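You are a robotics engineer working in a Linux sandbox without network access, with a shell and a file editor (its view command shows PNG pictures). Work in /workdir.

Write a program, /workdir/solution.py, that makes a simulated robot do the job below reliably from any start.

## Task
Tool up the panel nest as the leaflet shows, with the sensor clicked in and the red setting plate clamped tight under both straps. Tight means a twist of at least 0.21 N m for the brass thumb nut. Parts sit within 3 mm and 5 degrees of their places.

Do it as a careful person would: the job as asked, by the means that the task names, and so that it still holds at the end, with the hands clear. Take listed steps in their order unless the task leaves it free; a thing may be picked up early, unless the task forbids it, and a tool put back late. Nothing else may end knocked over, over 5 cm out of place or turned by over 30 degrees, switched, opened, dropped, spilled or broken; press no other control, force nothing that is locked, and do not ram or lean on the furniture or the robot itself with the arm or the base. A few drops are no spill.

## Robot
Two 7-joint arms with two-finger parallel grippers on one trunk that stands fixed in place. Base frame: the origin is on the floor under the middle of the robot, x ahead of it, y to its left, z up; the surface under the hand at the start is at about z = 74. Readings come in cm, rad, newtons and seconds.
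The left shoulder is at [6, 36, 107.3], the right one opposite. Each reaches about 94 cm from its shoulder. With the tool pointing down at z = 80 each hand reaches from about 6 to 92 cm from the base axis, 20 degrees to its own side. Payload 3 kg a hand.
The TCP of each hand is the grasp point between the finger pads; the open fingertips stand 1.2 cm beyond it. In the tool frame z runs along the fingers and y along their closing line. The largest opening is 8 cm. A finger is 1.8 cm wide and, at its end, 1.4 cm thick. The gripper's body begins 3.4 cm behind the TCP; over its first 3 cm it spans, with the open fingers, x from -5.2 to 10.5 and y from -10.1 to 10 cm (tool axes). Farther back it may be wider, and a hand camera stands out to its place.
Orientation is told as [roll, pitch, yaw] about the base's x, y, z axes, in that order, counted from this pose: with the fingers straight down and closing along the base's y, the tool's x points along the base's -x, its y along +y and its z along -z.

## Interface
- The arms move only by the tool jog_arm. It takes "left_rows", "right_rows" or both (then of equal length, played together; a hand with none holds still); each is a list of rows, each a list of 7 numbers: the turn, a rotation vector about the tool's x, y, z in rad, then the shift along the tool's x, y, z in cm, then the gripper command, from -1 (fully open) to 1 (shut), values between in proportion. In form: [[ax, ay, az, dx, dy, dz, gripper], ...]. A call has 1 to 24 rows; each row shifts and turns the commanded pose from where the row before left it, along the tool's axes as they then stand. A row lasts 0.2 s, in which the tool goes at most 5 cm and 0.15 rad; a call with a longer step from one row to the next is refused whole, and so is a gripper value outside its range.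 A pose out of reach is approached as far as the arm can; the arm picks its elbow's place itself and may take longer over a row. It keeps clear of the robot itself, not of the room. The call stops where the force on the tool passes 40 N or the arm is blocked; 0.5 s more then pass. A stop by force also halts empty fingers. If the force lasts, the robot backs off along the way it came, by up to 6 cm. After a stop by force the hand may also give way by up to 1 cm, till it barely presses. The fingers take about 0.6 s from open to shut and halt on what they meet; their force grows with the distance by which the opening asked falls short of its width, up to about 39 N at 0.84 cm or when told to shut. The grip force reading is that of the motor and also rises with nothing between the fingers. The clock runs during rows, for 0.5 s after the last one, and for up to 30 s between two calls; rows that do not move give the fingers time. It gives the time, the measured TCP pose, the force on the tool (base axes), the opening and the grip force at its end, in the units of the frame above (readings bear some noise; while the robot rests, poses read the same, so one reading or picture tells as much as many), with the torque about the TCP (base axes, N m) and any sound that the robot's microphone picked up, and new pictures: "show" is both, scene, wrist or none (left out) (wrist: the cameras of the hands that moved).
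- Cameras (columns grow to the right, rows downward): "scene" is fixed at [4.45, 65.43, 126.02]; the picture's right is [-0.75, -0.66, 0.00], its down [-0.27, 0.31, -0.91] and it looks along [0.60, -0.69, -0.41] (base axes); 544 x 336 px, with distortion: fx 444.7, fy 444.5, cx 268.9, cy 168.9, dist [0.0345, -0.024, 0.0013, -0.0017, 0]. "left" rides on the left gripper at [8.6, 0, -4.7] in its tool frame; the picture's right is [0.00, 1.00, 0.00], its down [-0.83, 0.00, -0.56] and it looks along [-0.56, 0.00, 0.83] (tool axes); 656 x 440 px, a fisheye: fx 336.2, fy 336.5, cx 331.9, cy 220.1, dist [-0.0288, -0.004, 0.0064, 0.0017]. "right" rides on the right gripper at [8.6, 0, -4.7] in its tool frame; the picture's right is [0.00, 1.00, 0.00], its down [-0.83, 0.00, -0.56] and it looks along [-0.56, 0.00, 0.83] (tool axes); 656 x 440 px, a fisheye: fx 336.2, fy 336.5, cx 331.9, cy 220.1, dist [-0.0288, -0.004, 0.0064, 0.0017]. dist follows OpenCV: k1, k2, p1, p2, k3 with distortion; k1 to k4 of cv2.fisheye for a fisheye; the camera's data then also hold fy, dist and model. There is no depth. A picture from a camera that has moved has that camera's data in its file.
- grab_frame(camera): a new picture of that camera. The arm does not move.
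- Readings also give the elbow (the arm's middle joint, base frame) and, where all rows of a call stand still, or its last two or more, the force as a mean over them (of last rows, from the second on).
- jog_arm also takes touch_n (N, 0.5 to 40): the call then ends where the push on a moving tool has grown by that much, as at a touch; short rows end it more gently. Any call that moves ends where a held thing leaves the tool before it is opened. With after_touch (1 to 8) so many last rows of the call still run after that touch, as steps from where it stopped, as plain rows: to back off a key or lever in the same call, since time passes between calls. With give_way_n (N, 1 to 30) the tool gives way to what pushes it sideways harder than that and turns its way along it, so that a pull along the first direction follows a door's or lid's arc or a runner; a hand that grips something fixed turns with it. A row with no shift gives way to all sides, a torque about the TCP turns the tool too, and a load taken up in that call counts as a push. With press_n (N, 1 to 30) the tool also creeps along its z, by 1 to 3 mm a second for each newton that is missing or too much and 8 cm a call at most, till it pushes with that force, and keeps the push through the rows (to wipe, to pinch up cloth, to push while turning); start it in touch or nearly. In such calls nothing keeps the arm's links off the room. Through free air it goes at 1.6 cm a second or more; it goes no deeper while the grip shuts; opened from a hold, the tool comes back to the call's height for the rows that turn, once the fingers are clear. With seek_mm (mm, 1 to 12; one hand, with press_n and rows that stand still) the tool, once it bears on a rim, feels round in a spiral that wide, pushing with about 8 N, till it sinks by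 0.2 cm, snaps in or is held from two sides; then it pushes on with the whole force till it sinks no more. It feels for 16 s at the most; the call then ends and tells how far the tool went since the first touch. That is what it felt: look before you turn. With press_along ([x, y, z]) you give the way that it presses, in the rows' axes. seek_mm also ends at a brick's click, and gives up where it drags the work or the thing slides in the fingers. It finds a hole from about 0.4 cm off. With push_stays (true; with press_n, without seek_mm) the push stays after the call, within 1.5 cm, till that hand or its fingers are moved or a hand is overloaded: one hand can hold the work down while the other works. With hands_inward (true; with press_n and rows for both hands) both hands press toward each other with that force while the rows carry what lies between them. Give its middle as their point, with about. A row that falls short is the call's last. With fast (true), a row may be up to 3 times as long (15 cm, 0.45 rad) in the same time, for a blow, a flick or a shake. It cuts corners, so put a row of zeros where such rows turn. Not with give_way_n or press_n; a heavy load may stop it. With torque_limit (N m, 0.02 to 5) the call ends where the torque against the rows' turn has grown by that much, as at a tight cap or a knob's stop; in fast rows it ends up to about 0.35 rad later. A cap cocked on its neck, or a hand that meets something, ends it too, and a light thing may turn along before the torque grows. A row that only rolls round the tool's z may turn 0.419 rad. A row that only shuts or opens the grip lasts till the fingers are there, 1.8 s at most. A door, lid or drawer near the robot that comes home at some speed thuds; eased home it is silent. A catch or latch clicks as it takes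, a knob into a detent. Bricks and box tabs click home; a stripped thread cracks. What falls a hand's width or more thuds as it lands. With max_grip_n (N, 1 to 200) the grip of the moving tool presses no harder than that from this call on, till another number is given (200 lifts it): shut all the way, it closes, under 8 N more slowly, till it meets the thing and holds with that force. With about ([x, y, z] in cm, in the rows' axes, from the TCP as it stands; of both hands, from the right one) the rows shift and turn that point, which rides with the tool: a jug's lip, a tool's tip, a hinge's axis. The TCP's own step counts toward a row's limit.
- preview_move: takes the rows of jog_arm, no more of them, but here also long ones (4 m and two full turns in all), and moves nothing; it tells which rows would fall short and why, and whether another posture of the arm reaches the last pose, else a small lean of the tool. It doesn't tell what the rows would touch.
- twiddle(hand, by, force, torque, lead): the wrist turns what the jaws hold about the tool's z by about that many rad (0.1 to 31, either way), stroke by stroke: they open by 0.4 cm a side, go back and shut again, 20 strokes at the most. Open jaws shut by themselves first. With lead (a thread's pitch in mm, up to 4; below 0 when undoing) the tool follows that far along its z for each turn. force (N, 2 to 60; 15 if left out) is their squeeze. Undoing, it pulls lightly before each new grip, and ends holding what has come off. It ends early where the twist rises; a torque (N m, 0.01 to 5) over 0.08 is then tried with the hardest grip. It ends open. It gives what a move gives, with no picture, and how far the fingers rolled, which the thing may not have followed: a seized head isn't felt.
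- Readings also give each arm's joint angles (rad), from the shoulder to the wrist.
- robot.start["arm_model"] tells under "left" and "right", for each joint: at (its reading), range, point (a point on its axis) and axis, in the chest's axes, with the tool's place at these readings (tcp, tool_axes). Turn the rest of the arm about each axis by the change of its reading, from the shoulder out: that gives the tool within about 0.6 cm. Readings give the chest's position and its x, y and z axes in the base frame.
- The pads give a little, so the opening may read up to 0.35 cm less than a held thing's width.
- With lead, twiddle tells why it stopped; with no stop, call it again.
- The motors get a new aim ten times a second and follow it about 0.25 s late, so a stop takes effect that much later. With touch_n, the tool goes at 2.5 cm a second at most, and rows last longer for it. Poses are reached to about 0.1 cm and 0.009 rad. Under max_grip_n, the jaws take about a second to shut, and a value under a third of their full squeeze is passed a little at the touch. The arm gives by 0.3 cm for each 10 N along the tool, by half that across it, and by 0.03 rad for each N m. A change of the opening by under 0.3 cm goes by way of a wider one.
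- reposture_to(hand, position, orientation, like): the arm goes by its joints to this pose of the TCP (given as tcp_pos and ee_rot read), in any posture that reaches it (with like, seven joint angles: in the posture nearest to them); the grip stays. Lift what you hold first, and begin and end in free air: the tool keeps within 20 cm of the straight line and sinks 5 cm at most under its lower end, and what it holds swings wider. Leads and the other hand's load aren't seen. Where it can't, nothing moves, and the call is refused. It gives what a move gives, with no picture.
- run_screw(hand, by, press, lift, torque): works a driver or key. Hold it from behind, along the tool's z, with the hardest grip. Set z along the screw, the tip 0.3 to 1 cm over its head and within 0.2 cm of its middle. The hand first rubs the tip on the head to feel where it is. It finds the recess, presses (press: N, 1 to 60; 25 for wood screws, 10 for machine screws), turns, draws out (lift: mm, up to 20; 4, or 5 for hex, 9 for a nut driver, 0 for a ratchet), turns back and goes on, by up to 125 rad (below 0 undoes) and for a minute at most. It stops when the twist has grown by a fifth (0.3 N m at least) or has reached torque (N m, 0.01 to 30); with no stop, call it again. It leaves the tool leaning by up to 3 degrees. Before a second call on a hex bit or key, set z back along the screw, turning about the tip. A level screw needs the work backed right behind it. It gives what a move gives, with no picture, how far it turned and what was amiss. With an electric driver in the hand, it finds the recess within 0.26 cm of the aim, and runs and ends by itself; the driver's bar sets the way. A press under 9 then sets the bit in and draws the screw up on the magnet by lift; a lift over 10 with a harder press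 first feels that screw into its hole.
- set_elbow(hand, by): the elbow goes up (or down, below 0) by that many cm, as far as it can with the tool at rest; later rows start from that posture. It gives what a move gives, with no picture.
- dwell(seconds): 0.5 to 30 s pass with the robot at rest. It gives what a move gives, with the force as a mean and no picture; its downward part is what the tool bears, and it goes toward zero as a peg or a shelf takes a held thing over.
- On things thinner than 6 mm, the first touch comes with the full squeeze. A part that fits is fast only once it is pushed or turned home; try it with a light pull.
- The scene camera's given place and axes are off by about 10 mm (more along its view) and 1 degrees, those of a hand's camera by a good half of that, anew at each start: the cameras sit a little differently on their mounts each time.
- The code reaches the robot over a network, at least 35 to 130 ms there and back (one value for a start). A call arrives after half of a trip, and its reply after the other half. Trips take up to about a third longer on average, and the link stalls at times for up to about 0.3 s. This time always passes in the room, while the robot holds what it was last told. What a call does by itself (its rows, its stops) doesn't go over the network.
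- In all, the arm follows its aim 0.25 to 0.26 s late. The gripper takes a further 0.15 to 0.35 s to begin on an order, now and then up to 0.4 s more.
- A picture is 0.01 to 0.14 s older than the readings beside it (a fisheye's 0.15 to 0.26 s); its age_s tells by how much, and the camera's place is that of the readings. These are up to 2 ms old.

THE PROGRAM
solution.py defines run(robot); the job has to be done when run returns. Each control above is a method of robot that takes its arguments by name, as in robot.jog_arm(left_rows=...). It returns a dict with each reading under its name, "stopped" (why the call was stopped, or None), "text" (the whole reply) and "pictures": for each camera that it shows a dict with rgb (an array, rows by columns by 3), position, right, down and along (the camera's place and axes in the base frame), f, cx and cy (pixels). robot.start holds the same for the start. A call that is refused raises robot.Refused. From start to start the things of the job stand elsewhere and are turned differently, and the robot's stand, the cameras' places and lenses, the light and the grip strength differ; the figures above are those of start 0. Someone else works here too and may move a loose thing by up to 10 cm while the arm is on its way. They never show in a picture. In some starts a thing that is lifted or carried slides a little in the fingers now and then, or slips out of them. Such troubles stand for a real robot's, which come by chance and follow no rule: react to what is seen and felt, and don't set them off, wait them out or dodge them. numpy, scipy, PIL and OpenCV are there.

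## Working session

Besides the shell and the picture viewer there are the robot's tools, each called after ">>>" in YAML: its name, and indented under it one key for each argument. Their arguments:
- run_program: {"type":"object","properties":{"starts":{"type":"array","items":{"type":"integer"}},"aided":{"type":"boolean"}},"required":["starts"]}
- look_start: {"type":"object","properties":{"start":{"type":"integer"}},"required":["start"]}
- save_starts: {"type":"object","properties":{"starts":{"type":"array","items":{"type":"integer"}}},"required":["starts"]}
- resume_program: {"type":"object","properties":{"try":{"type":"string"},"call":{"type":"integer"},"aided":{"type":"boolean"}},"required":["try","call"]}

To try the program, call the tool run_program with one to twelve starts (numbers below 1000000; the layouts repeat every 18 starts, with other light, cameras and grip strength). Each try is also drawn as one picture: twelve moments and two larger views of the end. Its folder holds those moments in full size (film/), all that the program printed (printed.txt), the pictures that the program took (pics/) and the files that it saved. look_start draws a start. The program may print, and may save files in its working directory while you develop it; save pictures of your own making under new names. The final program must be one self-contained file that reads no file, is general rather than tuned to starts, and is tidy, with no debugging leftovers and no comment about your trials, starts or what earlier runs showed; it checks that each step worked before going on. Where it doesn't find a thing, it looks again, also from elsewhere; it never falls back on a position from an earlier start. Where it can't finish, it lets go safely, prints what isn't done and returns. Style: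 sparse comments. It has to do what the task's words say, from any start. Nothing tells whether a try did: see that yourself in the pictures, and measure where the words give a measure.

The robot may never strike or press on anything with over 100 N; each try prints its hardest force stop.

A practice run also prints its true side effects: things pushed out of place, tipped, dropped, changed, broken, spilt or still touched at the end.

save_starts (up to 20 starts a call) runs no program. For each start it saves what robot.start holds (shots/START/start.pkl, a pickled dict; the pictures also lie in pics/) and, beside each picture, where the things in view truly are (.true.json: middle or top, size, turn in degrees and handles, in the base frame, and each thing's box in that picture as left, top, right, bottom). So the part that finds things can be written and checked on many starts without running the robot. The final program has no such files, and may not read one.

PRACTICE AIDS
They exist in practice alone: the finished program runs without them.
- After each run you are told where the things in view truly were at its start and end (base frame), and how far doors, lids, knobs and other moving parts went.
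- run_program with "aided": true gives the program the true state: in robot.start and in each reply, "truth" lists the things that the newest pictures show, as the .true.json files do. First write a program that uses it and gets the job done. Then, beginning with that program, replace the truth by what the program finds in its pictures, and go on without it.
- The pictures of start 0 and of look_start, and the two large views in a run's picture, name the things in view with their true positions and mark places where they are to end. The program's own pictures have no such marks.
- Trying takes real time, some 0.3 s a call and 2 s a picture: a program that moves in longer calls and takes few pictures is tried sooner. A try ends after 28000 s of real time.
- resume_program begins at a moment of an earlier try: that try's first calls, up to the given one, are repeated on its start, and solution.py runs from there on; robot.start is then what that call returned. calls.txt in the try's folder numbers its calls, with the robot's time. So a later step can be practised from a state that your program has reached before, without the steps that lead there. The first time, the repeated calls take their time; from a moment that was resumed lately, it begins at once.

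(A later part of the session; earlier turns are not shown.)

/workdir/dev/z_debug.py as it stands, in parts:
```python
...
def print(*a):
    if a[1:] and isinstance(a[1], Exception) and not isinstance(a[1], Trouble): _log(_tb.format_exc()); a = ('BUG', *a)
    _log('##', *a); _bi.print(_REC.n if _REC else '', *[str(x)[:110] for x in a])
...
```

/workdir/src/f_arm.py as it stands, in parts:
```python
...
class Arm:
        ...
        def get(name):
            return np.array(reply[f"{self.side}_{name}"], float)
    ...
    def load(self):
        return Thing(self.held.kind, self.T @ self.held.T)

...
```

```bash
cd /workdir && sed -n 1130,1460p solution.py
```

```text
        """Goes to the pose, straight or else up, across and down; tells whether a way was free."""
        routes = [[T]]
        for height in self.bench.level + np.array([7, 9, 11, 14, 19, 28]):
            routes.append([shifted(P, Z * max(0, height - P[2, 3])) for P in (arm.T, T)] + [T])
        for (A, B, _), yaw in product(routes[4:], (0, -PI / 2, PI / 2)):
            routes.append([A, tool_pose((46, arm.outward * 22, self.bench.level + 24), yaw), B, T])
        for route, laps in product(routes, (0, 1)):
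            corners = [B for A, B in zip([arm.T] + route, route) if not np.allclose(A, B)]
            if self.passable(arm, corners, laps):
                for corner in corners:
                    arm.move(corner, laps=laps * (norm(turn_of(inv(arm.T) @ corner)) > 0.05))
                return True
        return False

    def travel(self, arm, T):
        if not self.try_routes(arm, T):
            self.park(arm)
            if not self.try_routes(arm, T):
                raise NoWay(f"no free way for the {arm.side} arm")

    def park(self, arm):
        if arm.resting:
            return
        if not self.try_routes(arm, arm.rest):
            arm.move(pose(arm.T, (*arm.T[:2, 3], arm.rest[2, 3])), 0.5, touch_n=8)
            arm.unwind()
        elif abs(arm.joints - arm.posture(arm.rest)).max() > 0.5:
            with suppress(NoWay):
                arm.unwind()

    def look(self, arm):
        view = arm.look()
        view.fixtures = self.bench.fixtures
        return view

    def survey(self, offset):
        """Finds the nest and the leaflet, sets the cameras true by the nest's holes, and lists the parts."""
        views = []
        for arm in self.arms:
            arm.move(pose(arm.T, (*arm.T[:2, 3], arm.rest[2, 3])))
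            arm.move(arm.rest)
        for arm in self.arms:
            for x, y in ((66, 46), (66, 14), (42, 14)):
                arm.move(pose(arm.rest, offset + (x, y * arm.outward, arm.rest[2, 3])))
                views.append(arm.look())
            arm.move(arm.rest)
            views.append(arm.look())
        matches = [match_holes(find_rings(view, BENCH_MIDDLE + NEST_HEIGHT * Z, 30, 0.1)) for view in views]
        if not any(matches):
            raise Trouble("the nest was not found")
        self.set_true(views, max(filter(None, matches), key=lambda match: len(match[0]))[2])
        for arm in self.arms:
            for distance, yaw, pitch, sight in ((20, 1.4, -0.6, (0, 0)), (18, 0, -0.3, (0.3, 0)),
                                                (15, -0.6, 0, (0, 0)), (19, -1.4, -0.6, (0, 0)),
                                                (19, -2.6, 0.1, (-0.2, -0.2))):
                T = viewpoint(self.bench.nest[:3, 3], distance, yaw * arm.outward, pitch, sight)
                if self.strain(arm, T, arm.opening, 1.2) < np.inf:
                    with suppress(Trouble):
                        self.travel(arm, T)
                        views.append(arm.look())
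            self.park(arm)
        self.set_true(views, self.bench.nest)
        self.bench.update(views, apply(self.bench.nest, (3, 0, 0)), (36, 63))
        self.surveyed = True

    def set_true(self, views, nest):
        self.bench = Bench(calibrate(views, self.arms, nest))
        self.bench.find_leaflet(views[:8])

    def close_views(self, arm, point, distance, earlier):
        self.park(arm.partner)
        around = point + circle(0.8, -0.5, n=5)
        screens = [thing for thing in self.bench.things() if norm(thing.middle - point) > 1.2]
        views = list(earlier)

        def drawback(T):
            eye = apply(T, CAMERA_MOUNT[:3, 3])
            hidden = sum((thing.entry(eye, around - eye) < 0.98).mean() for thing in in_line(screens, eye, point, 1))
            alike = sum(ramp(angle(eye - point, view.eye - point), 0.7, 0.2) for view in views)
            return 1.5 * hidden + 2 * alike + self.strain(arm, T, arm.opening, 1.2)

        for sight in ((0.45, -0.3), (-0.45, -0.05)):
            _, T = cheapest([(0.25 * abs(spin) + abs(pitch) + 0.1 * more,
                              viewpoint(point, distance + more, yaw_of(arm.T) + spin, pitch, sight))
                             for spin, pitch, more in product(np.arange(-3, 3.1, 0.5), (0, -0.35, 0.3), (0, 7))],
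                            drawback)
            if T is None:
                raise Trouble(f"the {arm.side} hand cannot look there")
            self.travel(arm, T)
            views.append(self.look(arm))
        return views

    def views_of(self, point, distance=16, earlier=()):
        first, second = self.arms_for(point)
        try:
            return self.close_views(first, point, distance, earlier)
        except Trouble:
            return self.close_views(second, point, distance, earlier)

    def inspect(self, point, span=8, distance=16, earlier=()):
        views = self.views_of(point, distance, earlier)
        self.bench.update(views, point, (span, span))
        return views


# ---------------------------------------------------------------- handling the parts

# how far above its seat a part can first touch something
MOUTH = {SENSOR: 1.0, SHOE: 1.1, LOCATOR: 1.0, PLATE: 0.8, RISER: 4.6, STRAP: 2.5, NUT: 0.7}

SPARE = 0.1  # room kept in hand when a later step is planned
STAND_OFF = pose(p=-15 * Z)  # from where a hand comes to take a part from the other one

# ways to put a part back on the bench: its side that goes down, the tilt from which it still settles so, the cost
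LANDINGS = {
    SENSOR: [(-Z, 0.0, 0.0), (Z, 0.3, 1.0)],
    SHOE: [(-Z, 0.0, 0.0), (Z, 0.3, 1.0)],
    LOCATOR: [(unit([0.17, 0.17, -0.97]), 0.38, 0.0), (X, 0.5, 1.5), (Y, 0.5, 1.5)],
    PLATE: [(-Z, 0.0, 0.0)],
    RISER: [(-Z, 0.4, 0.0), (Z, 0.4, 0.0)],
    STRAP: [(-Z, 0.5, 0.0)],
    NUT: [(-Z, 0.25, 0.0)],
}


class Hands(Crew):
    def __init__(self, robot):
        super().__init__(robot)
        self.dice, self.setbacks = np.random.default_rng(0), 0

    def effort(self, arm, T):
        """A small cost for turning the hand; after setbacks also chance, so that other ways get their turn."""
        return 0.04 * abs(wrap(yaw_of(T) - yaw_of(arm.T))) + 1.5 * ramp(self.setbacks, 1, 7) * self.dice.random()

    def taking(self, arm, thing, sequel, rough=False):
        """The best grasp on a loose part, given the cost of what is to follow: (cost, grasp)."""
        def surcharge(grasp):
            strain = self.strain(arm, grasp.on(thing.T), grasp.opening)
            if np.isinf(strain):
                return strain
            shape = (grasp.T[2] if thing.kind.round else grasp.T).round(2).tobytes()
            if shape not in known:
                known[shape] = sequel(arm, thing.kind, grasp, SPARE)[0]
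            return strain + known[shape]

        known, ground = {}, self.bench.ground(thing.middle, [thing])
        return cheapest([(cost + self.effort(arm, thing.T @ grasp.T), grasp)
                         for cost, grasp in grasps(thing, ground, rough)], surcharge)

    def seating(self, arm, kind, grasp, room):
        """The best way to seat a part held like that: (cost, (its pose there, place, opening to let go))."""
        options = []
        for place, (more, dearer) in product([place for place in self.bench.wanted if place.kind is kind], OPENINGS):
            for T in alike_poses(kind, place.T):
                lean = norm(lean_of(T @ grasp.T))
                if lean < 1.0:
                    cost = 0.5 * lean + dearer + self.effort(arm, T @ grasp.T)
                    options.append((cost, (T, place, grasp.width + more)))
        return cheapest(options, lambda seat: self.strain(arm, shifted(seat[0] @ grasp.T, 0.1 * Z), seat[2], room))

    def laying(self, arm, kind, grasp, room):
        """The best pose in which to put a part held like that on a free spot: (cost, (pose, opening to let go))."""
        spot, options = self.bench.free_spot(arm.outward, kind.radius), []
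        for down, tolerance, cost in LANDINGS[kind] + [(grasp.T[:3, 2], 0.0, 3.0)]:
            towards = swing(down, grasp.T[:3, 2])
            for tilt, yaw in product({0, tolerance / 2, tolerance}, np.arange(12) * PI / 6):
                R = turn(Z * yaw) @ turn(swing(turn(unit(towards) * tilt) @ down, -Z))
                T = kind.resting(R, spot, self.bench.level + 0.1)
                lean = norm(lean_of(T @ grasp.T))
                if lean < 1.1:
                    options.append((cost + tilt + 0.5 * lean + self.effort(arm, T @ grasp.T), (T, grasp.width + 1.6)))
        return cheapest(options, lambda landing: self.strain(arm, landing[0] @ grasp.T, landing[1], room))

    def passing(self, giver, kind, grasp, room):
        """The best way to pass a part held like that to the other hand: (cost, (its pose, the other's grasp))."""
        def surcharge(option):
            T, second = option
            return self.strain(giver, T @ grasp.T, grasp.width, 1.0 + room) + max(
                self.strain(giver.partner, T @ second.T @ D, second.opening, 1.0 + room) for D in (pose(), STAND_OFF))

        options = []
        for cost, second in grasps(Thing(kind, pose())):
            if second.opening < second.width + 1 or second.T[2, 3] < 1.2:
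                continue
            fingers_gap, body_gap = hands_apart(grasp, second)
            if min(fingers_gap, body_gap - 0.4) < 0.1 + room:
                continue
            cost += 0 if kind.round else min(3, self.seating(giver.partner, kind, second, SPARE)[0])
            R = turn(swing(second.T[:3, 2] - grasp.T[:3, 2], giver.outward * Y))
            for roll, height in product(np.arange(12) * PI / 6, (10, 13)):
                T = pose(turn(Y * roll) @ R, (42, 0, self.bench.level + height))
                lean = max(norm(lean_of(T @ grasp.T)), norm(lean_of(T @ second.T)))
                if lean < 1.7:
                    options.append((cost + 0.3 * (lean + ramp(body_gap, 1.5, 0.6) + (height > 10)), (T, second)))
        return cheapest(options, surcharge)

    def pick(self, arm, thing, grasp, views):
        self.park(arm.partner)
        T = grasp.on(thing.T)
        rise = upward(T)
        clear = apply(thing.T, thing.kind.corners)[:, 2].max() - apply(T, jaws(1.0).corners)[:, 2].min()
        self.travel(arm, shifted(T, (clear + 2.2) * rise))
        arm.set_opening(grasp.opening)
        arm.move(shifted(T, (clear + 0.7) * rise), 1.0)
        view, others = self.look(arm), self.bench.things([thing])
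        fit = refine(thing, views + [view], others, (0.15, 0.12), LEVEL_MOVES[:2 if thing.kind.round else 3])
        check = refine(fit, [view], others, (0.15, 0.1, 0.07), LEVEL_MOVES)
        if check.score < FAINT or norm(check.middle - fit.middle) > 0.35:
            self.bench.loose.remove(thing)
            raise Lost(f"the {thing.kind.name} is no longer where it was", thing.middle)
        T = grasp.on(fit.T)
        arm.settle(shifted(T, (clear + 0.2) * rise))
        self.close_on(arm, thing.kind, T, grasp)
        if all(arm.move(shifted(T, 1.2 * Z), 0.3, touch_n=10) for _ in range(2)):
            self.let_go(arm, grasp.opening, 4 * rise)
            raise Trouble(f"the {thing.kind.name} is stuck")
        self.bench.loose.remove(thing)
        arm.move(shifted(T, 4 * Z), 1.0)
        self.see_held(arm)

    def close_on(self, arm, kind, T, grasp):
        nearly = shifted(T, 0.4 * unit((arm.T - T)[:3, 3]))
        if (arm.move(nearly, 0.25, touch_n=5) or arm.move(T, 0.1, touch_n=4)) and norm((arm.T - T)[:3, 3]) > 0.3:
            raise Trouble(f"the fingers met something on their way to the {kind.name}")
        arm.set_opening(0)
        if not (0.5 if grasp.rough else grasp.width - 0.4) < arm.opening < grasp.width + 0.2 + 2 * abs(grasp.skew):
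            raise Trouble(f"the fingers did not get hold of the {kind.name}")
        miss = inv(arm.T) @ T
        arm.held = Thing(kind, pose(turn(Y * turn_of(miss)), miss[:3, 3] * (1, 0, 1)) @ inv(grasp.T))

    def see_held(self, arm, more_views=()):
        """Looks how the part sits in the fingers; tells whether it has slid or turned by much."""
        views, load = [self.look(arm), *more_views], arm.load
        others = self.bench.things() + [Thing(jaws(round(arm.opening + 0.1, 1)), arm.T)] * len(more_views)
        for view in views:
            view.leeway = 0.45
        y = arm.T[:3, 1]
        down = -upward(arm.T) if abs(y[2]) < 0.9 else arm.T[:3, 2]
        pivot = np.r_[cross(y, load.middle - apply(arm.T, 0.7 * Z)), y]
        freedoms = [glide(0.3 * y), glide(down), pivot, glide(cross(y, down))]
        freedoms += [np.r_[0, 0, 0, load.T[:3, 2]]] * (load.kind in (LOCATOR, PLATE))
        fit = Thing(load.kind, load.T, agreement(load, views, others))
        starts = *product((0, 1, 2, 4), [0], [0]), *product((2, 4), (0, 0.4), (0, -0.25, 0.25, -0.5, 0.5))
        for count, slide, pitch in starts:
            if fit.score < 0.8 - 0.2 * bool(slide or pitch):
                guess = Thing(load.kind, shifted(turned(load.T, pitch * y, load.middle), slide * down))
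                guess = refine(guess, views, others, (0.3, 0.2, 0.15, 0.1, 0.07), freedoms[:count + 1])
                unlikely = 0.05 * count + 0.15 * norm(cross(guess.middle - load.middle, down))
                if guess.score > max(FAINT, fit.score + unlikely):
                    fit = guess
        arm.held = Thing(load.kind, inv(arm.T) @ fit.T, fit.score)
        return norm(fit.middle - load.middle) + 8 * fit.twist_from(load.T) > 0.3

    def planned(self, plan, arm):
        grasp = Grasp(inv(arm.held.T), round(arm.opening + 0.1, 1), arm.opening)
        for room in (0, -SPARE):
            _, choice = plan(arm, arm.held.kind, grasp, room)
            if choice is not None:
                return choice
        raise NoWay(f"the {arm.held.kind.name} sits badly in the fingers")

    def bring(self, arm, plan, height):
        """Carries the part to that height over its planned pose, with a new plan whenever it shifts on the way."""
        for _ in range(4):
            choice = self.planned(plan, arm)
            self.travel(arm, shifted(choice[0], height * Z) @ inv(arm.held.T))
            if not self.see_held(arm):
                return choice
        raise Trouble(f"the {arm.held.kind.name} keeps shifting in the fingers")

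    def let_go(self, arm, opening, away):
        arm.held = None
        arm.set_opening(opening)
        arm.move(shifted(arm.T, away), 1.0)

    def put_down(self, arm):
        goal, opening = self.bring(arm, self.laying, 4.5)
        T = goal @ inv(arm.held.T)
        if not arm.move(shifted(T, 0.8 * Z), 0.3, touch_n=4):
            arm.move(shifted(T, -0.3 * Z), 0.08, touch_n=2)
        self.bench.loose.append(arm.load)
        self.let_go(arm, opening, 4 * upward(arm.T))

    def hand_over(self, giver):
        taker, kind = giver.partner, giver.held.kind
        meeting, grasp = self.bring(giver, self.passing, 0)
        self.travel(taker, meeting @ grasp.T @ STAND_OFF)
        try:
            taker.set_opening(grasp.opening)
            taker.move(giver.load.T @ grasp.T @ pose(p=-3.5 * Z), 2.5)
            self.see_held(giver, [self.look(taker)])
            taker.settle(giver.load.T @ grasp.T @ pose(p=-2.1 * Z))
            self.close_on(taker, kind, giver.load.T @ grasp.T, grasp)
            self.let_go(giver, giver.opening + 1.2, -6 * giver.T[:3, 2])
        finally:
            if not taker.held:
                taker.set_opening(grasp.opening)
            taker.move(meeting @ grasp.T @ STAND_OFF, 2.5)
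        self.park(giver)
        self.see_held(taker)

    def seat(self, arm):
        kind = arm.held.kind

        def above(height):
            return shifted(goal, height * Z) @ inv(arm.held.T)

        def short():
            return arm.load.T[2, 3] - goal[2, 3]

        for _ in range(3):
            goal, place, opening = self.bring(arm, self.seating, MOUTH[kind] + 1.4)
            arm.settle(above(MOUTH[kind] + 0.5))
            arm.heard = ""
            if not arm.move(above(MOUTH[kind] - 0.4), 0.1, touch_n=3):
                arm.move(above(-0.25), 0.12, touch_n=4)
            if short() > 0.15:
                arm.press(8, seek_mm=4)
            if short() < max(0.3, MOUTH[kind] - 0.6):
                break
            arm.move(shifted(arm.T, (MOUTH[kind] + 1.4 - short()) * Z), 1.0)
        else:
            raise Trouble(f"the {kind.name} did not go in")
        if kind is SENSOR and "snap" not in arm.heard:
            arm.press(16)
        self.let_go(arm, opening, 4 * Z)
        self.bench.check_place(place, [self.look(arm)])
        if place in self.bench.wanted:
            self.inspect(place.middle)
        if place in self.bench.wanted:
            raise Lost(f"the {kind.name} was not seen in its place", place.middle)
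```

```bash
cd /workdir && sed -n 1460,1750p solution.py; cat dev/build.sh; ls src* dev/src* 2>/dev/null
```

```text
            raise Lost(f"the {kind.name} was not seen in its place", place.middle)


# ---------------------------------------------------------------- the job

NUT_START, NUT_SEAT, LEAD = 3.9, 3.1, 1.25  # a nut's height on the first thread and on the strap; the pitch in mm
NUT_GRIP, NUT_OPENING = 1.7 * Z, 4.2
SNUG, PROOF, HARD = 0.08, 0.25, 0.38  # twists in N m: a nut meets its strap, is surely tight, is turned no further
MOST_STEPS, MOST_SETBACKS = 110, 15


class Job(Hands):
    def __init__(self, robot):
        super().__init__(robot)
        self.to_search, self.tight, self.clicked = [], [], False
        self.doubt = False  # whether the parts in the nest are to be looked over

    def places(self, kind):
        def at(x, y, z=0.0, quarters=0):
            return Thing(kind, self.bench.nest @ pose(turn(Z * quarters * PI / 2), (x, y, z)))

        corners = (1, 1), (-1, 1), (-1, -1), (1, -1)
        return {SENSOR: [at(0, 0)],
                SHOE: [at(2.0 * a, 3.4 * b) for a, b in corners],
                LOCATOR: [at(4.525 * a, 6.025 * b, 0, n) for n, (a, b) in enumerate(corners)],
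                PLATE: [at(0, 0, 1.2)],
                RISER: [at(0, side * STUD_AT) for side in (1, -1)],
                STRAP: [at(0, side * STUD_AT, 2.1, -side) for side in (1, -1)],
                NUT: [at(0, side * STUD_AT, NUT_START) for side in (1, -1)]}[kind]

    def plan_search(self, where=None):
        places = apply(self.bench.nest, list(product((-27, -13, 1, 15), np.arange(-56, 57, 16), (-1,))))
        places += self.dice.uniform(-3, 3, 3) * (1, 1, 0)
        centre = self.bench.nest[:3, 3] if where is None else np.r_[where[:2], self.bench.ground(where) + 1]
        self.to_search = [(place, 16, 20) for place in sorted(places, key=lambda place: norm(place - centre))]
        if where is not None:
            self.to_search[:0] = (centre, 12, 16), (centre, 25, 25)

    def loose(self, kind):
        return [thing for thing in self.bench.loose if thing.kind is kind]

    def placed(self, kind):
        return [thing for thing in self.bench.placed if thing.kind is kind]

    def unfilled(self, kind):
        return [place for place in self.places(kind) if not any(map(place.same_as, self.bench.placed))]

    def search(self, kind):
        while self.to_search and len(self.loose(kind)) < len(self.bench.wanted):
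            with suppress(Trouble):
                self.inspect(*self.to_search.pop(0))

    def advance(self, kind):
        if not self.loose(kind):
            self.plan_search()
            raise Trouble(f"no loose {kind.name} was found")
        chance = 30 * (self.setbacks > 2)
        self.handle(*self.examine(min(self.loose(kind), key=lambda thing: norm(thing.middle - self.bench.nest[:3, 3])
                                      + chance * self.dice.random())))

    def examine(self, thing):
        kind, middle, views, thing = thing.kind, thing.middle, [], None
        while len(views) < 4 and not (thing and thing.score > SURE):
            views = self.inspect(middle, earlier=views)
            thing = min((thing for thing in self.loose(kind) if norm(thing.middle - middle) < 3.5),
                        key=lambda thing: norm(thing.middle - middle), default=None)
        if not thing:
            raise Lost(f"the {kind.name} is no longer where it was", middle)
        return thing, views

    def handle(self, thing, views):
        best = np.inf, None, None, None
        for (extra, sequel), (rank, arm) in product(((0, self.seating), (1.2, self.passing), (2, self.laying)),
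                                                    enumerate(self.arms_for(thing.middle))):
            if extra + 0.8 * rank + 0.5 < best[0]:
                cost, grasp = self.taking(arm, thing, sequel)
                best = min(best, (extra + cost, arm, grasp, sequel), key=lambda plan: plan[0])
        _, arm, grasp, sequel = best
        if grasp is None:
            return self.make_room(thing, views)
        self.pick(arm, thing, grasp, views)
        if sequel == self.laying:
            return self.put_down(arm)
        if sequel == self.passing:
            self.hand_over(arm)
            arm = arm.partner
        self.seat(arm)

    def make_room(self, thing, views):
        """Moves a part that the fingers cannot get at properly, or else a neighbour of it, to a free spot."""
        near = [other for other in self.bench.loose if other.gap(thing.middle[None], 6) < 5]
        near.sort(key=lambda other: norm(other.middle - thing.middle))
        for other, rough, arm in product(near, (False, True), self.arms_for(thing.middle)):
            _, grasp = self.taking(arm, other, self.laying, rough)
            if grasp:
                self.pick(arm, other, grasp, views)
                return self.put_down(arm)
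        raise Trouble(f"the fingers cannot get at the {thing.kind.name}")

    def unload(self, arm):
        self.park(arm.partner)
        for way_out in self.put_down, self.seat, self.hand_over:
            with suppress(NoWay):
                way_out(arm)
            if not arm.held:
                return
        raise Trouble(f"the {arm.held.kind.name} cannot be put down")

    def review(self):
        """Looks whether the parts that show are still in their places; a strap that has turned is set straight."""
        views, fine = self.views_of(apply(self.bench.nest, 2 * Z), 19), True
        for place in [thing for thing in self.bench.placed if not self.bench.covered(thing)]:
            fit = self.bench.at_place(place, views)
            if not fit.fills(place):
                fit = self.bench.at_place(place, self.views_of(place.middle, 14))
            if not fit.fills(place):
                fine, self.tight = False, []
                if place.kind is STRAP and fit.score > LIKELY and fit.twist_from(place.T) < 0.6:
                    self.straighten(place)
                else:
                    self.bench.placed.remove(place)
            elif place.kind is NUT and not self.is_down(place):
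                self.note_height(place, fit)
        self.doubt = not fine

    def reach_down(self, point, opening, yaws=np.arange(12) * PI / 6):
        """Brings a hand, pointing straight down, over the point; gives it with its pose at the point."""
        for arm in self.arms_for(point):
            poses = [tool_pose(point, yaw) for yaw in yaws]
            _, T = cheapest([(self.effort(arm, T), T) for T in poses],
                            lambda T: self.strain(arm, shifted(T, 0.15 * Z), opening))
            if T is not None:
                self.park(arm.partner)
                self.travel(arm, shifted(T, 3.5 * Z))
                arm.set_opening(opening)
                arm.settle(shifted(T, 2 * Z))
                return arm, T
        raise Trouble("no hand can get there")

    def click_sensor(self):
        if not any("snap" in arm.heard for arm in self.arms):
            arm, T = self.reach_down(apply(self.bench.nest, 2.2 * Z), 0.0)
            arm.move(shifted(T, -0.2 * Z), 0.12, touch_n=4)
            arm.press(18)
            home = "snap" in arm.heard or abs(arm.T[2, 3] - T[2, 3]) < 0.1
            self.let_go(arm, 0.0, 4 * Z)
            arm.set_opening(4)
            if not home:
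                raise Trouble("the sensor did not click in")
        self.clicked = True

    def straighten(self, strap):
        """Pinches the strap's nose between fingers that stand in line with its place."""
        arm, T = self.reach_down(apply(strap.T, (3.4, 0, 1.5)), 6.5, heading(strap.T) + np.array([0, PI]))
        if not arm.move(T, 0.15, touch_n=4):
            arm.set_opening(0)
            arm.move(T, 0.1)
        self.let_go(arm, 4.0, 4 * Z)

    def over_nut(self, nut):
        arm, T = self.reach_down(apply(nut.T, NUT_GRIP), NUT_OPENING)
        if arm.move(T, 0.25, touch_n=5):
            raise Trouble("the fingers met something beside the thumb nut")
        return arm

    def twiddle(self, arm, nut, by, force, torque):
        """Turns the nut on; tells whether the twist rose to the torque."""
        arm.settle(tool_pose(apply(nut.T, NUT_GRIP), yaw_of(arm.T)))
        reply = arm.order("twiddle", hand=arm.side, by=by, force=force, torque=torque, lead=LEAD)
        return "twist" in str(reply["stopped"])

    def run_down(self, nut):
        arm = self.over_nut(nut)
        for _ in range(9):
            snug = self.twiddle(arm, nut, 15.5, 15, SNUG)
            fit = refine(nut.at_height(arm.T[2, 3] - NUT_GRIP[2]), [self.look(arm)], self.bench.things([nut]),
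                         freedoms=[glide(Z), glide(arm.T[:3, 1])])
            if not fit.fills(nut):
                raise Lost("the thumb nut was not seen on its stud", nut.middle)
            nut = self.note_height(nut, fit)
            if snug and self.is_down(nut):
                return self.let_go(arm, NUT_OPENING, 4 * Z)
        raise Trouble("the thumb nut did not run down")

    def note_height(self, nut, fit):
        self.bench.placed.remove(nut)
        self.bench.placed.append(nut.at_height(fit.T[2, 3]))
        return self.bench.placed[-1]

    def is_down(self, nut):
        return nut.T[2, 3] - self.bench.nest[2, 3] < NUT_SEAT + 0.15

    def tighten(self, nut):
        """Turns the nut hard, then tries whether it stands a twist beyond the one asked for."""
        arm = self.over_nut(nut)
        for _ in range(6):
            self.twiddle(arm, nut, 1.2, 60, HARD)
            if self.twiddle(arm, nut, 0.7, 60, PROOF):
                self.tight.append(nut)
                self.doubt = True
                return self.let_go(arm, NUT_OPENING, 4 * Z)
        raise Trouble("the thumb nut did not come tight")

    def take_stock(self):
        """Notes which places are to be filled next; gives their kind."""
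        due = [kind for kind in KINDS if self.unfilled(kind)]
        kind = due[0] if due else None
        if due != self.bench.due:
            self.plan_search()
            self.doubt = True
        self.bench.due, self.bench.wanted = due, self.unfilled(kind) if due else []
        return kind

    def step(self):
        if not self.surveyed:
            return self.survey(min(self.setbacks, 2) * self.dice.uniform((-3, -3, -2), (2, 3, 0)))
        for arm in self.arms:
            if arm.held:
                return self.unload(arm)
        self.search(self.take_stock())
        kind = self.take_stock()
        for plate in self.loose(PLATE):
            if self.bench.ground(plate.middle, [plate]) > self.bench.level + 1.8:
                return self.make_room(*self.examine(plate))
        if self.doubt and self.bench.placed:
            return self.review()
        if kind is not SENSOR and not self.clicked:
            return self.click_sensor()
        if kind:
            return self.advance(kind)
        slack = min((nut for nut in self.placed(NUT) if nut not in self.tight), key=self.is_down)
        return self.tighten(slack) if self.is_down(slack) else self.run_down(slack)

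    def progress(self):
        return 1 + len(self.bench.placed) + self.clicked + len(self.tight) if self.surveyed else 0

    def undone(self):
        if not self.surveyed:
            return ["the nest was not found"]
        faults = {f"{len(self.unfilled(kind))} x {kind.name} not in place": self.unfilled(kind) for kind in KINDS}
        faults.update({"the sensor is not clicked in": not self.clicked,
                       "a thumb nut is not tight": len(self.tight) < 2,
                       "the last check is not passed": self.doubt})
        return [fault for fault, applies in faults.items() if applies]

    def recover(self, trouble):
        if isinstance(trouble, Lost):
            self.plan_search(trouble.where)
            self.doubt = True
        for arm in self.arms:
            with suppress(Trouble):
                if not arm.held and arm.grip == 1:
                    arm.set_opening(arm.opening + 1.0)
                if arm.T[2, 3] < self.bench.level + 10:
                    arm.move(shifted(arm.T, 5 * (Z if arm.held else upward(arm.T))), 1.0)

    def leave(self):
        for arm in self.arms:
            with suppress(Trouble):
                if arm.held:
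                    arm.move(shifted(arm.T, (self.bench.level - arm.load.lowest) * Z), 0.2, touch_n=3)
                    self.let_go(arm, arm.opening + 1.2, 6 * Z)
        for arm in self.arms * 2:
            with suppress(Trouble):
                self.park(arm)

    def run(self):
        farthest = 0
        for _ in range(MOST_STEPS):
            if self.progress() > farthest:
                farthest, self.setbacks = self.progress(), 0
            if not self.undone() or self.setbacks > MOST_SETBACKS:
                break
            try:
                self.step()
            except Exception as trouble:
                print("Setback:", trouble)
                self.setbacks += 1
                if self.bench:
                    self.recover(trouble)
        if self.bench:
            self.leave()
        print("Not done: " + "; ".join(self.undone()) if self.undone() else "The nest is tooled up and clamped.")


def run(robot):
    Job(robot).run()
#!/bin/sh
cd /workdir
if [ "$1" = final ]; then cat src/*.py > solution.py; else cat src/*.py dev/z_debug.py $1 > solution.py; fi
python -c "import solution" && wc -l solution.py; rm -rf __pycache__
src:
a_geom.py
b_parts.py
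c_cam.py
d_fit.py
e_bench.py
f_arm.py
g_grip.py
h_crew.py
i_hands.py
j_job.py
```

```bash
cd /workdir && R=runs/018_start1025; awk '$2>800 && $2<1100' $R/calls.txt | awk '{printf "%s:%s:%s ", $1,$2,$4}'; echo; ls $R/pics | grep png | awk -F_ '$1>=470 && $1<=700' | tr '\n' ' '; cat dev/mont.py; cat dev/z_debug.py | head -80
```

```text
487:802.4:jog_arm 488:803.1:jog_arm 489:804.9:jog_arm 490:805.6:jog_arm 491:808.3:jog_arm 492:809.1:jog_arm 493:810.9:jog_arm 494:811.6:jog_arm 495:817.6:jog_arm 496:819.9:jog_arm 497:820.7:jog_arm 498:823.1:jog_arm 499:823.9:jog_arm 500:833.3:jog_arm 501:834.6:jog_arm 502:836.2:jog_arm 503:837.1:jog_arm 504:837.9:jog_arm 505:838.7:jog_arm 506:839.4:jog_arm 507:841.2:jog_arm 508:842.5:jog_arm 509:844.1:jog_arm 510:845.2:jog_arm 511:846.6:jog_arm 512:847.9:jog_arm 513:848.6:jog_arm 514:851.6:jog_arm 515:857.0:jog_arm 516:859.5:jog_arm 517:861.0:jog_arm 518:861.7:jog_arm 519:867.3:jog_arm 520:869.4:jog_arm 521:870.8:jog_arm 522:872.4:jog_arm 523:874.6:jog_arm 524:875.3:jog_arm 525:876.1:jog_arm 526:877.5:jog_arm 527:879.5:jog_arm 528:880.8:jog_arm 529:882.4:jog_arm 530:883.5:jog_arm 531:885.1:jog_arm 532:887.0:jog_arm 533:889.4:jog_arm 534:890.9:jog_arm 535:896.2:jog_arm 536:897.2:jog_arm 537:897.9:jog_arm 538:904.3:jog_arm 539:906.5:jog_arm 540:909.2:jog_arm 541:910.8:jog_arm 542:912.5:jog_arm 543:913.3:jog_arm 544:915.1:jog_arm 545:915.8:jog_arm 546:917.9:jog_arm 547:918.6:jog_arm 548:920.6:jog_arm 549:921.3:jog_arm 550:923.4:jog_arm 551:924.1:jog_arm 552:926.1:jog_arm 553:926.9:jog_arm 554:929.5:jog_arm 555:930.2:jog_arm 556:932.2:jog_arm 557:933.0:jog_arm 558:934.8:jog_arm 559:935.5:jog_arm 560:937.5:jog_arm 561:938.3:jog_arm 562:940.9:jog_arm 563:941.7:jog_arm 564:943.6:jog_arm 565:944.4:jog_arm 566:946.7:jog_arm 567:947.4:jog_arm 568:949.5:jog_arm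 569:950.2:jog_arm 570:952.6:jog_arm 571:953.4:jog_arm 572:956.4:jog_arm 573:957.2:jog_arm 574:959.6:jog_arm 575:960.4:jog_arm 576:962.3:jog_arm 577:963.1:jog_arm 578:966.9:jog_arm 579:967.7:jog_arm 580:969.7:jog_arm 581:970.4:jog_arm 582:973.0:jog_arm 583:973.8:jog_arm 584:975.8:jog_arm 585:976.5:jog_arm 586:980.4:jog_arm 587:981.2:jog_arm 588:983.1:jog_arm 589:983.9:jog_arm 590:986.3:jog_arm 591:987.1:jog_arm 592:989.1:jog_arm 593:989.8:jog_arm 594:992.0:jog_arm 595:992.8:jog_arm 596:995.4:jog_arm 597:996.1:jog_arm 598:1000.2:jog_arm 599:1001.0:jog_arm 600:1003.0:jog_arm 601:1003.7:jog_arm 602:1007.5:jog_arm 603:1008.3:jog_arm 604:1010.3:jog_arm 605:1011.0:jog_arm 606:1014.3:jog_arm 607:1015.0:jog_arm 608:1018.8:jog_arm 609:1022.1:reposture_to 610:1025.2:jog_arm 611:1026.0:jog_arm 612:1029.7:jog_arm 613:1030.4:jog_arm 614:1032.4:jog_arm 615:1033.2:jog_arm 616:1036.4:jog_arm 617:1037.2:jog_arm 618:1039.1:jog_arm 619:1039.9:jog_arm 620:1043.3:jog_arm 621:1044.0:jog_arm 622:1049.8:jog_arm 623:1051.9:jog_arm 624:1052.7:jog_arm 625:1055.5:jog_arm 626:1056.2:jog_arm 627:1058.2:jog_arm 628:1058.9:jog_arm 629:1062.2:jog_arm 630:1062.9:jog_arm 631:1064.7:jog_arm 632:1065.5:jog_arm 633:1071.0:jog_arm 634:1072.7:jog_arm 635:1074.9:jog_arm 636:1075.7:jog_arm 637:1077.6:jog_arm 638:1078.4:jog_arm 639:1080.8:jog_arm 640:1081.5:jog_arm 641:1083.5:jog_arm 642:1084.3:jog_arm 643:1086.6:jog_arm 644:1087.4:jog_arm 645:1089.4:jog_arm 646:1090.2:jog_arm 647:1093.4:jog_arm 648:1094.2:jog_arm 649:1096.9:jog_arm 650:1098.4:jog_arm 
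473_right.png 476_right.png 483_right.png 485_right.png 487_right.png 489_right.png 491_right.png 496_right.png 504_right.png 507_right.png 514_right.png 516_right.png 518_right.png 523_right.png 534_right.png 536_right.png 538_right.png 541_right.png 543_right.png 545_right.png 548_right.png 550_right.png 555_right.png 565_right.png 570_right.png 576_left.png 577_right.png 590_left.png 596_left.png 598_left.png 600_left.png 602_left.png 604_left.png 606_left.png 608_left.png 610_left.png 612_left.png 614_left.png 616_left.png 619_left.png 621_left.png 623_left.png 625_left.png 627_left.png 629_left.png 631_left.png 633_left.png 635_left.png 637_left.png 639_left.png 641_left.png 643_left.png 645_left.png 647_left.png 649_left.png 652_left.png 654_left.png 656_left.png 658_left.png 660_left.png 662_left.png 666_left.png 668_left.png 670_left.png 672_left.png 674_left.png 676_left.png 680_left.png 682_left.png 684_left.png 686_left.png 688_left.png 692_right.png 694_right.png 696_right.png 698_right.png 700_right.png import sys,cv2,numpy as np
# mont.py out cols scale rot files...
out,cols,sc,rot=sys.argv[1],int(sys.argv[2]),float(sys.argv[3]),int(sys.argv[4])
ims=[]
for f in sys.argv[5:]:
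    crop=None
    if ':' in f: f,c=f.split(':'); crop=list(map(int,c.split(',')))
    im=cv2.imread(f)
    if crop: im=im[crop[1]:crop[3],crop[0]:crop[2]]
    if rot: im=im[::-1,::-1]
    im=cv2.resize(im,None,fx=sc,fy=sc,interpolation=cv2.INTER_CUBIC if sc>1 else cv2.INTER_AREA)
    cv2.putText(im,f.split('/')[-1][:-4],(3,14),0,0.5,(0,255,255),1)
    ims.append(im)
h=max(i.shape[0] for i in ims); w=max(i.shape[1] for i in ims)
ims=[cv2.copyMakeBorder(i,0,h-i.shape[0],0,w-i.shape[1],0) for i in ims]
while len(ims)%cols: ims.append(np.zeros_like(ims[0]))
cv2.imwrite(out,np.vstack([np.hstack(ims[i:i+cols]) for i in range(0,len(ims),cols)]))


# ---- development only
import pickle as _pk, time as _tm, builtins as _bi, traceback as _tb
np.set_printoptions(precision=2, suppress=True, linewidth=200)
_LOG = []
def _log(*a):
    _LOG.append(' '.join(str(x) for x in a))
def print(*a):
    if a[1:] and isinstance(a[1], Exception) and not isinstance(a[1], Trouble): _log(_tb.format_exc()); a = ('BUG', *a)
    _log('##', *a); _bi.print(_REC.n if _REC else '', *[str(x)[:110] for x in a])
_REC = None
class _Rec:
    def __init__(s, robot): s.r, s.start, s.Refused, s.calls, s.n = robot, robot.start, robot.Refused, [], 0
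    def __getattr__(s, name):
        def f(**kw):
            s.n += 1
            try: rep = getattr(s.r, name)(**kw)
            except s.Refused as e:
                s.calls.append((name, kw, str(e))); _log(s.n, name, 'REFUSED', e); raise
            s.calls.append((name, kw, _strip(rep)))
            side = kw.get('hand') or ('left' if 'left_rows' in kw else 'right')
            rows = kw.get(side + '_rows')
            opts = {k: (np.round(v, 2).tolist() if isinstance(v, (list, float)) else v) for k, v in kw.items() if not k.endswith('_rows') and k not in ('hand', 'press_along')}
            extra = [l for l in rep['text'].split('\n') if not l.startswith(('left_', 'right_', 'time_s', 'chest', 'truth')) and 'pics/' not in l and 'joints allow' not in l and l.strip()]
            g = lambda k: np.array(rep.get(f'{side}_{k}', 0))
            _log(s.n, '%.0fs' % rep.get('time_s', 0), side[0].upper(), name if name != 'jog_arm' else '%dr' % len(rows), opts or '', g('tcp_pos'), g('ee_rot'), 'F', g('force').round(0), 'Mz', g('moment').ravel()[-1], 'o', g('opening'), '|'.join(extra)[:700])
            return rep
        return f
def _strip(rep):
    rep = dict(rep); rep['pictures'] = {k: {a: b for a, b in p.items() if a != 'rgb'} for k, p in (rep.get('pictures') or {}).items()}
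    return rep
def _brief(x):
    if isinstance(x, Thing): return f'{x.kind.name}{x.middle} t{np.degrees(x.tilt):.0f} s{x.score:.2f}'
    if isinstance(x, Arm): return x.side
    if isinstance(x, Kind): return x.name
    if isinstance(x, Grasp): return f'G(p{x.T[:3,3]} y{x.T[:3,1]} z{x.T[:3,2]} w{x.width} o{x.opening:.1f})'
    if isinstance(x, View): return 'v'
    if isinstance(x, np.ndarray): return str(x[:3, 3] if x.shape == (4, 4) else x)
    if isinstance(x, (list, tuple)): return '(' + ','.join(map(_brief, x[:4])) + ')'
    if isinstance(x, float): return '%.2f' % x
    return 'f' if callable(x) else str(x)
def _trace(cls, name):
    f = getattr(cls, name)
    def g(self, *a, **k):
        _log('>', name, *map(_brief, a)); t = _tm.process_time()
        before = a[0].held if name == 'see_held' else None
        r = f(self, *a, **k); t = _tm.process_time() - t
        if before:
            h = a[0].held; _log('  held moved', h.middle - before.middle, np.degrees(turn_of(h.T @ inv(before.T))).round(1), 'mid', h.middle, 'score %.2f' % h.score)
        elif r is not None or t > 5: _log('<', name, _brief(r), '%.0fs' % t)
        return r
    setattr(cls, name, g)
for _n in 'survey inspect taking pick see_held seat let_go hand_over put_down tighten review recover run_down straighten click_sensor make_room'.split():
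    if hasattr(Job, _n): _trace(Job, _n)
_run = run
def run(robot):
    global _REC
    _REC = _Rec(robot)
    try: _run(_REC)
    except Exception:
        _log(_tb.format_exc()); raise
    finally:
        if not getattr(robot, 'is_replay', False) is True:
            open('log.txt', 'w').write('\n'.join(_LOG) + '\n')
            _pk.dump((_strip(robot.start), _REC.calls), open('rec.pkl', 'wb'))
```

```bash
cd /workdir && P=runs/018_start1025/pics; python dev/mont.py /tmp/m.png 4 0.6 0 $P/483_right.png $P/485_right.png $P/487_right.png $P/489_right.png $P/491_right.png $P/496_right.png $P/504_right.png $P/507_right.png $P/514_right.png $P/516_right.png $P/518_right.png $P/523_right.png $P/534_right.png $P/536_right.png $P/538_right.png $P/541_right.png; cat dev/rp.py; for n in 496 504 507 514 516 518 523 534 536; do python -c "
import json;d=json.load(open('$P/${n}_right.json'));print($n,d.get('position'),d.get('along'))"; done
```

```text
import pickle, glob, cv2, numpy as np, re
class End(BaseException): pass
def record(run):
    start, calls = pickle.load(open(f'/workdir/runs/{run}/rec.pkl', 'rb'))
    files = sorted((f for f in glob.glob(f'/workdir/runs/{run}/pics/*.png') if '/000_' not in f), key=lambda f: int(f.split('/')[-1].split('_')[0]))
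    k = 0
    for name, kw, rep in calls:
        if isinstance(rep, dict):
            for cam, p in rep['pictures'].items():
                p['file'] = files[k] if k < len(files) else None; k += 1
    return start, calls
class Replay:
    is_replay = True
    class Refused(Exception): pass
    def __init__(s, run, upto=10**9):
        s.start, s.calls = record(run); s.n = 0; s.upto = upto
        f = glob.glob(f'/workdir/runs/{run}/pics/000_left.png')
        if f: s.start['pictures']['left']['rgb'] = cv2.imread(f[0])[..., ::-1]
    def __getattr__(s, name):
        def f(**kw):
            if s.n >= min(s.upto, len(s.calls)): raise End()
            nm, kw0, rep = s.calls[s.n]; s.n += 1
            if nm != name or set(kw) != set(kw0): print('DIVERGED at', s.n, nm, name, set(kw), set(kw0)); raise End()
            if isinstance(rep, str): raise s.Refused(rep)
            rep = dict(rep); rep['pictures'] = {c: dict(p, rgb=cv2.imread(p['file'])[..., ::-1]) for c, p in rep['pictures'].items()}
            return rep
        return f
def program(run):
    ns = {'__name__': 'rp'}; exec(compile(open(f'/workdir/runs/{run}/solution.py').read(), 'sol', 'exec'), ns); return ns
def pack(v): return dict(side=v.arm.side, mount=v.arm.mount, tool=v.tool, opening=v.opening, pic=dict(rgb=v.rgb, f=v.focal[0], fy=v.focal[1], cx=v.middle[0], cy=v.middle[1], dist=v.lens[3::-1]))
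496 [79.01, -6.82, 82.35] [-0.4819, 0.289, -0.8272]
504 [79.02, -6.89, 84.04] [-0.4861, 0.2917, -0.8238]
507 [67.7, 0.76, 88.19] [-0.502, 0.2478, -0.8287]
514 [67.72, 0.75, 89.99] [-0.5088, 0.2437, -0.8257]
516 [74.08, -36.53, 88.77] [-0.503, 0.2426, -0.8295]
518 [71.11, -49.51, 87.15] [-0.5061, 0.2471, -0.8264]
523 [74.95, -43.82, 82.36] [-0.512, 0.2305, -0.8275]
534 [73.97, -36.35, 88.92] [-0.5112, 0.2361, -0.8264]
536 [71.23, -49.45, 87.41] [-0.5113, 0.2358, -0.8264]
```

View /tmp/m.png

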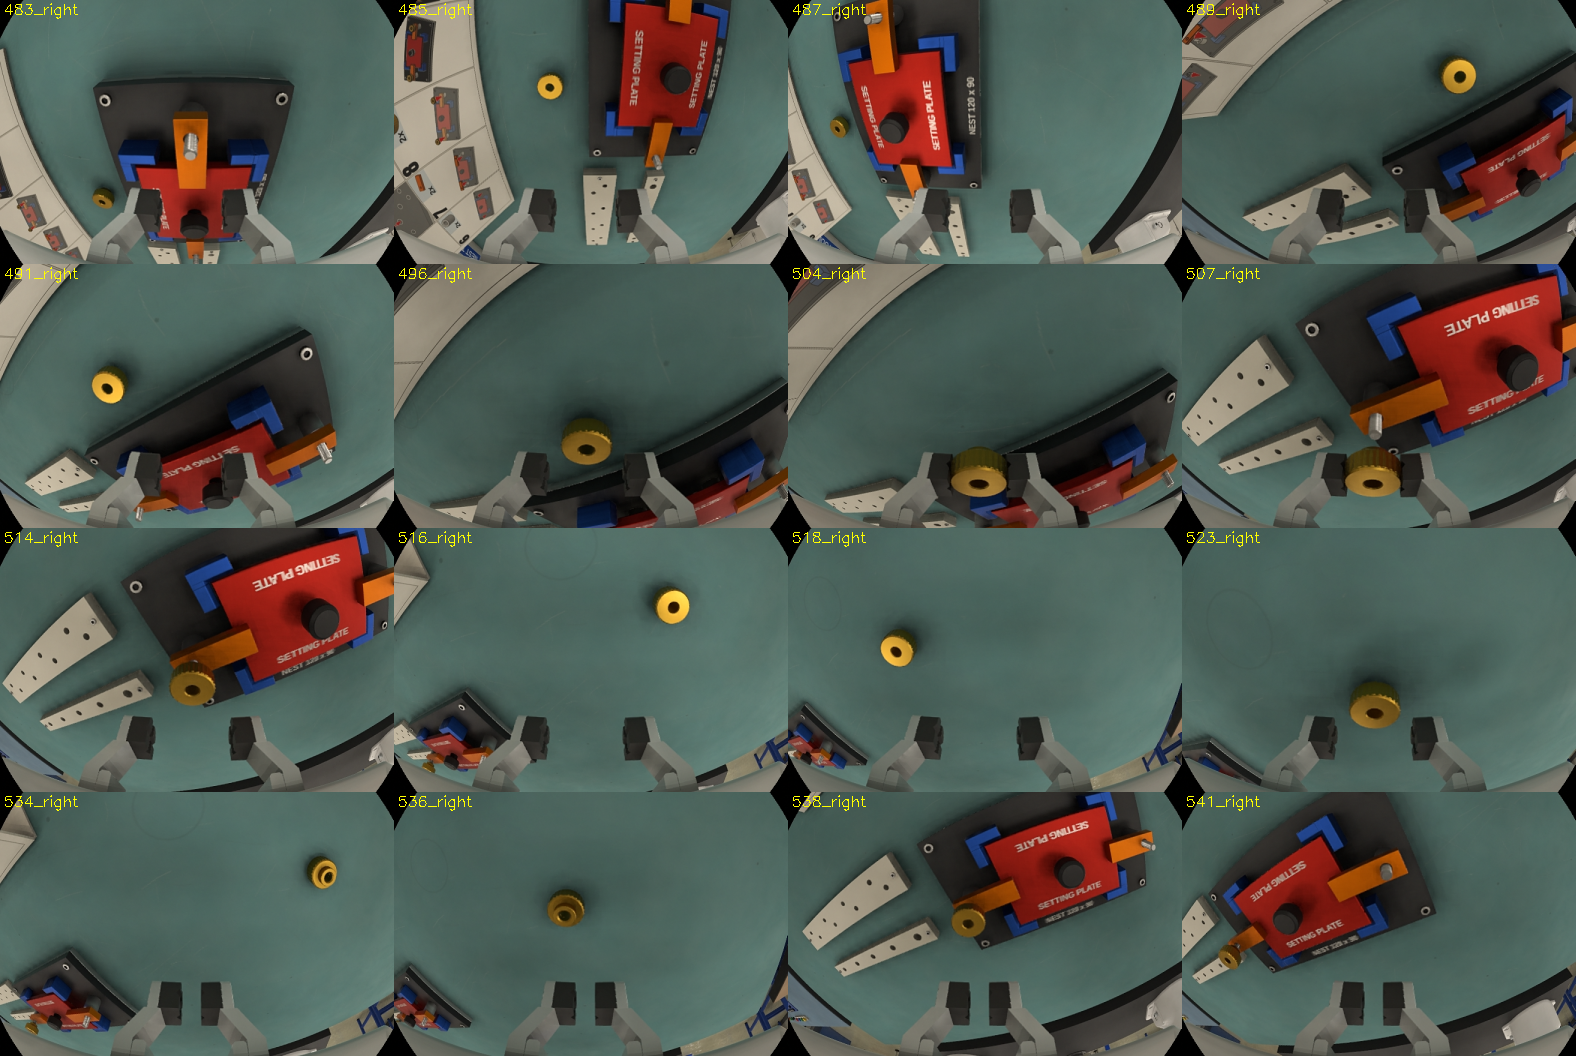

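```bash
cd /workdir && P=runs/018_start1025/pics; python dev/mont.py /tmp/m.png 4 0.6 0 $P/543_right.png $P/545_right.png $P/548_right.png $P/550_right.png $P/555_right.png $P/565_right.png $P/570_right.png $P/576_left.png $P/577_right.png $P/590_left.png $P/596_left.png $P/598_left.png $P/600_left.png $P/602_left.png $P/604_left.png $P/606_left.png; for n in 555_right 565_right 570_right 576_left 577_right 590_left 596_left 598_left 600_left; do python -c "
import json;d=json.load(open('$P/${n}.json'));print('$n',d.get('position'),d.get('along'), [ (k,v) for k,v in d.items() if 'time' in k or 'age' in k])"; done
```

```text
555_right [61.44, -36.73, 82.26] [0.2237, -0.5161, -0.8268] [('age_s', 0.229)]
565_right [61.33, -36.89, 84.11] [0.229, -0.5126, -0.8274] [('age_s', 0.234)]
570_right [44.13, -4.5, 78.51] [-0.1327, 0.8265, 0.547] [('age_s', 0.238)]
576_left [49.32, 9.71, 91.28] [-0.4838, -0.8285, -0.2821] [('age_s', 0.232)]
577_right [44.06, -4.55, 78.5] [-0.1328, 0.8264, 0.5471] [('age_s', 0.231)]
590_left [49.55, 21.19, 91.24] [-0.4908, -0.8266, -0.2755] [('age_s', 0.239)]
596_left [40.15, 30.86, 89.1] [0.2184, -0.5158, -0.8283] [('age_s', 0.229)]
598_left [50.72, 38.84, 87.5] [0.2247, -0.5193, -0.8245] [('age_s', 0.237)]
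600_left [36.16, 25.95, 96.98] [0.4366, -0.3555, -0.8264] [('age_s', 0.215)]
```

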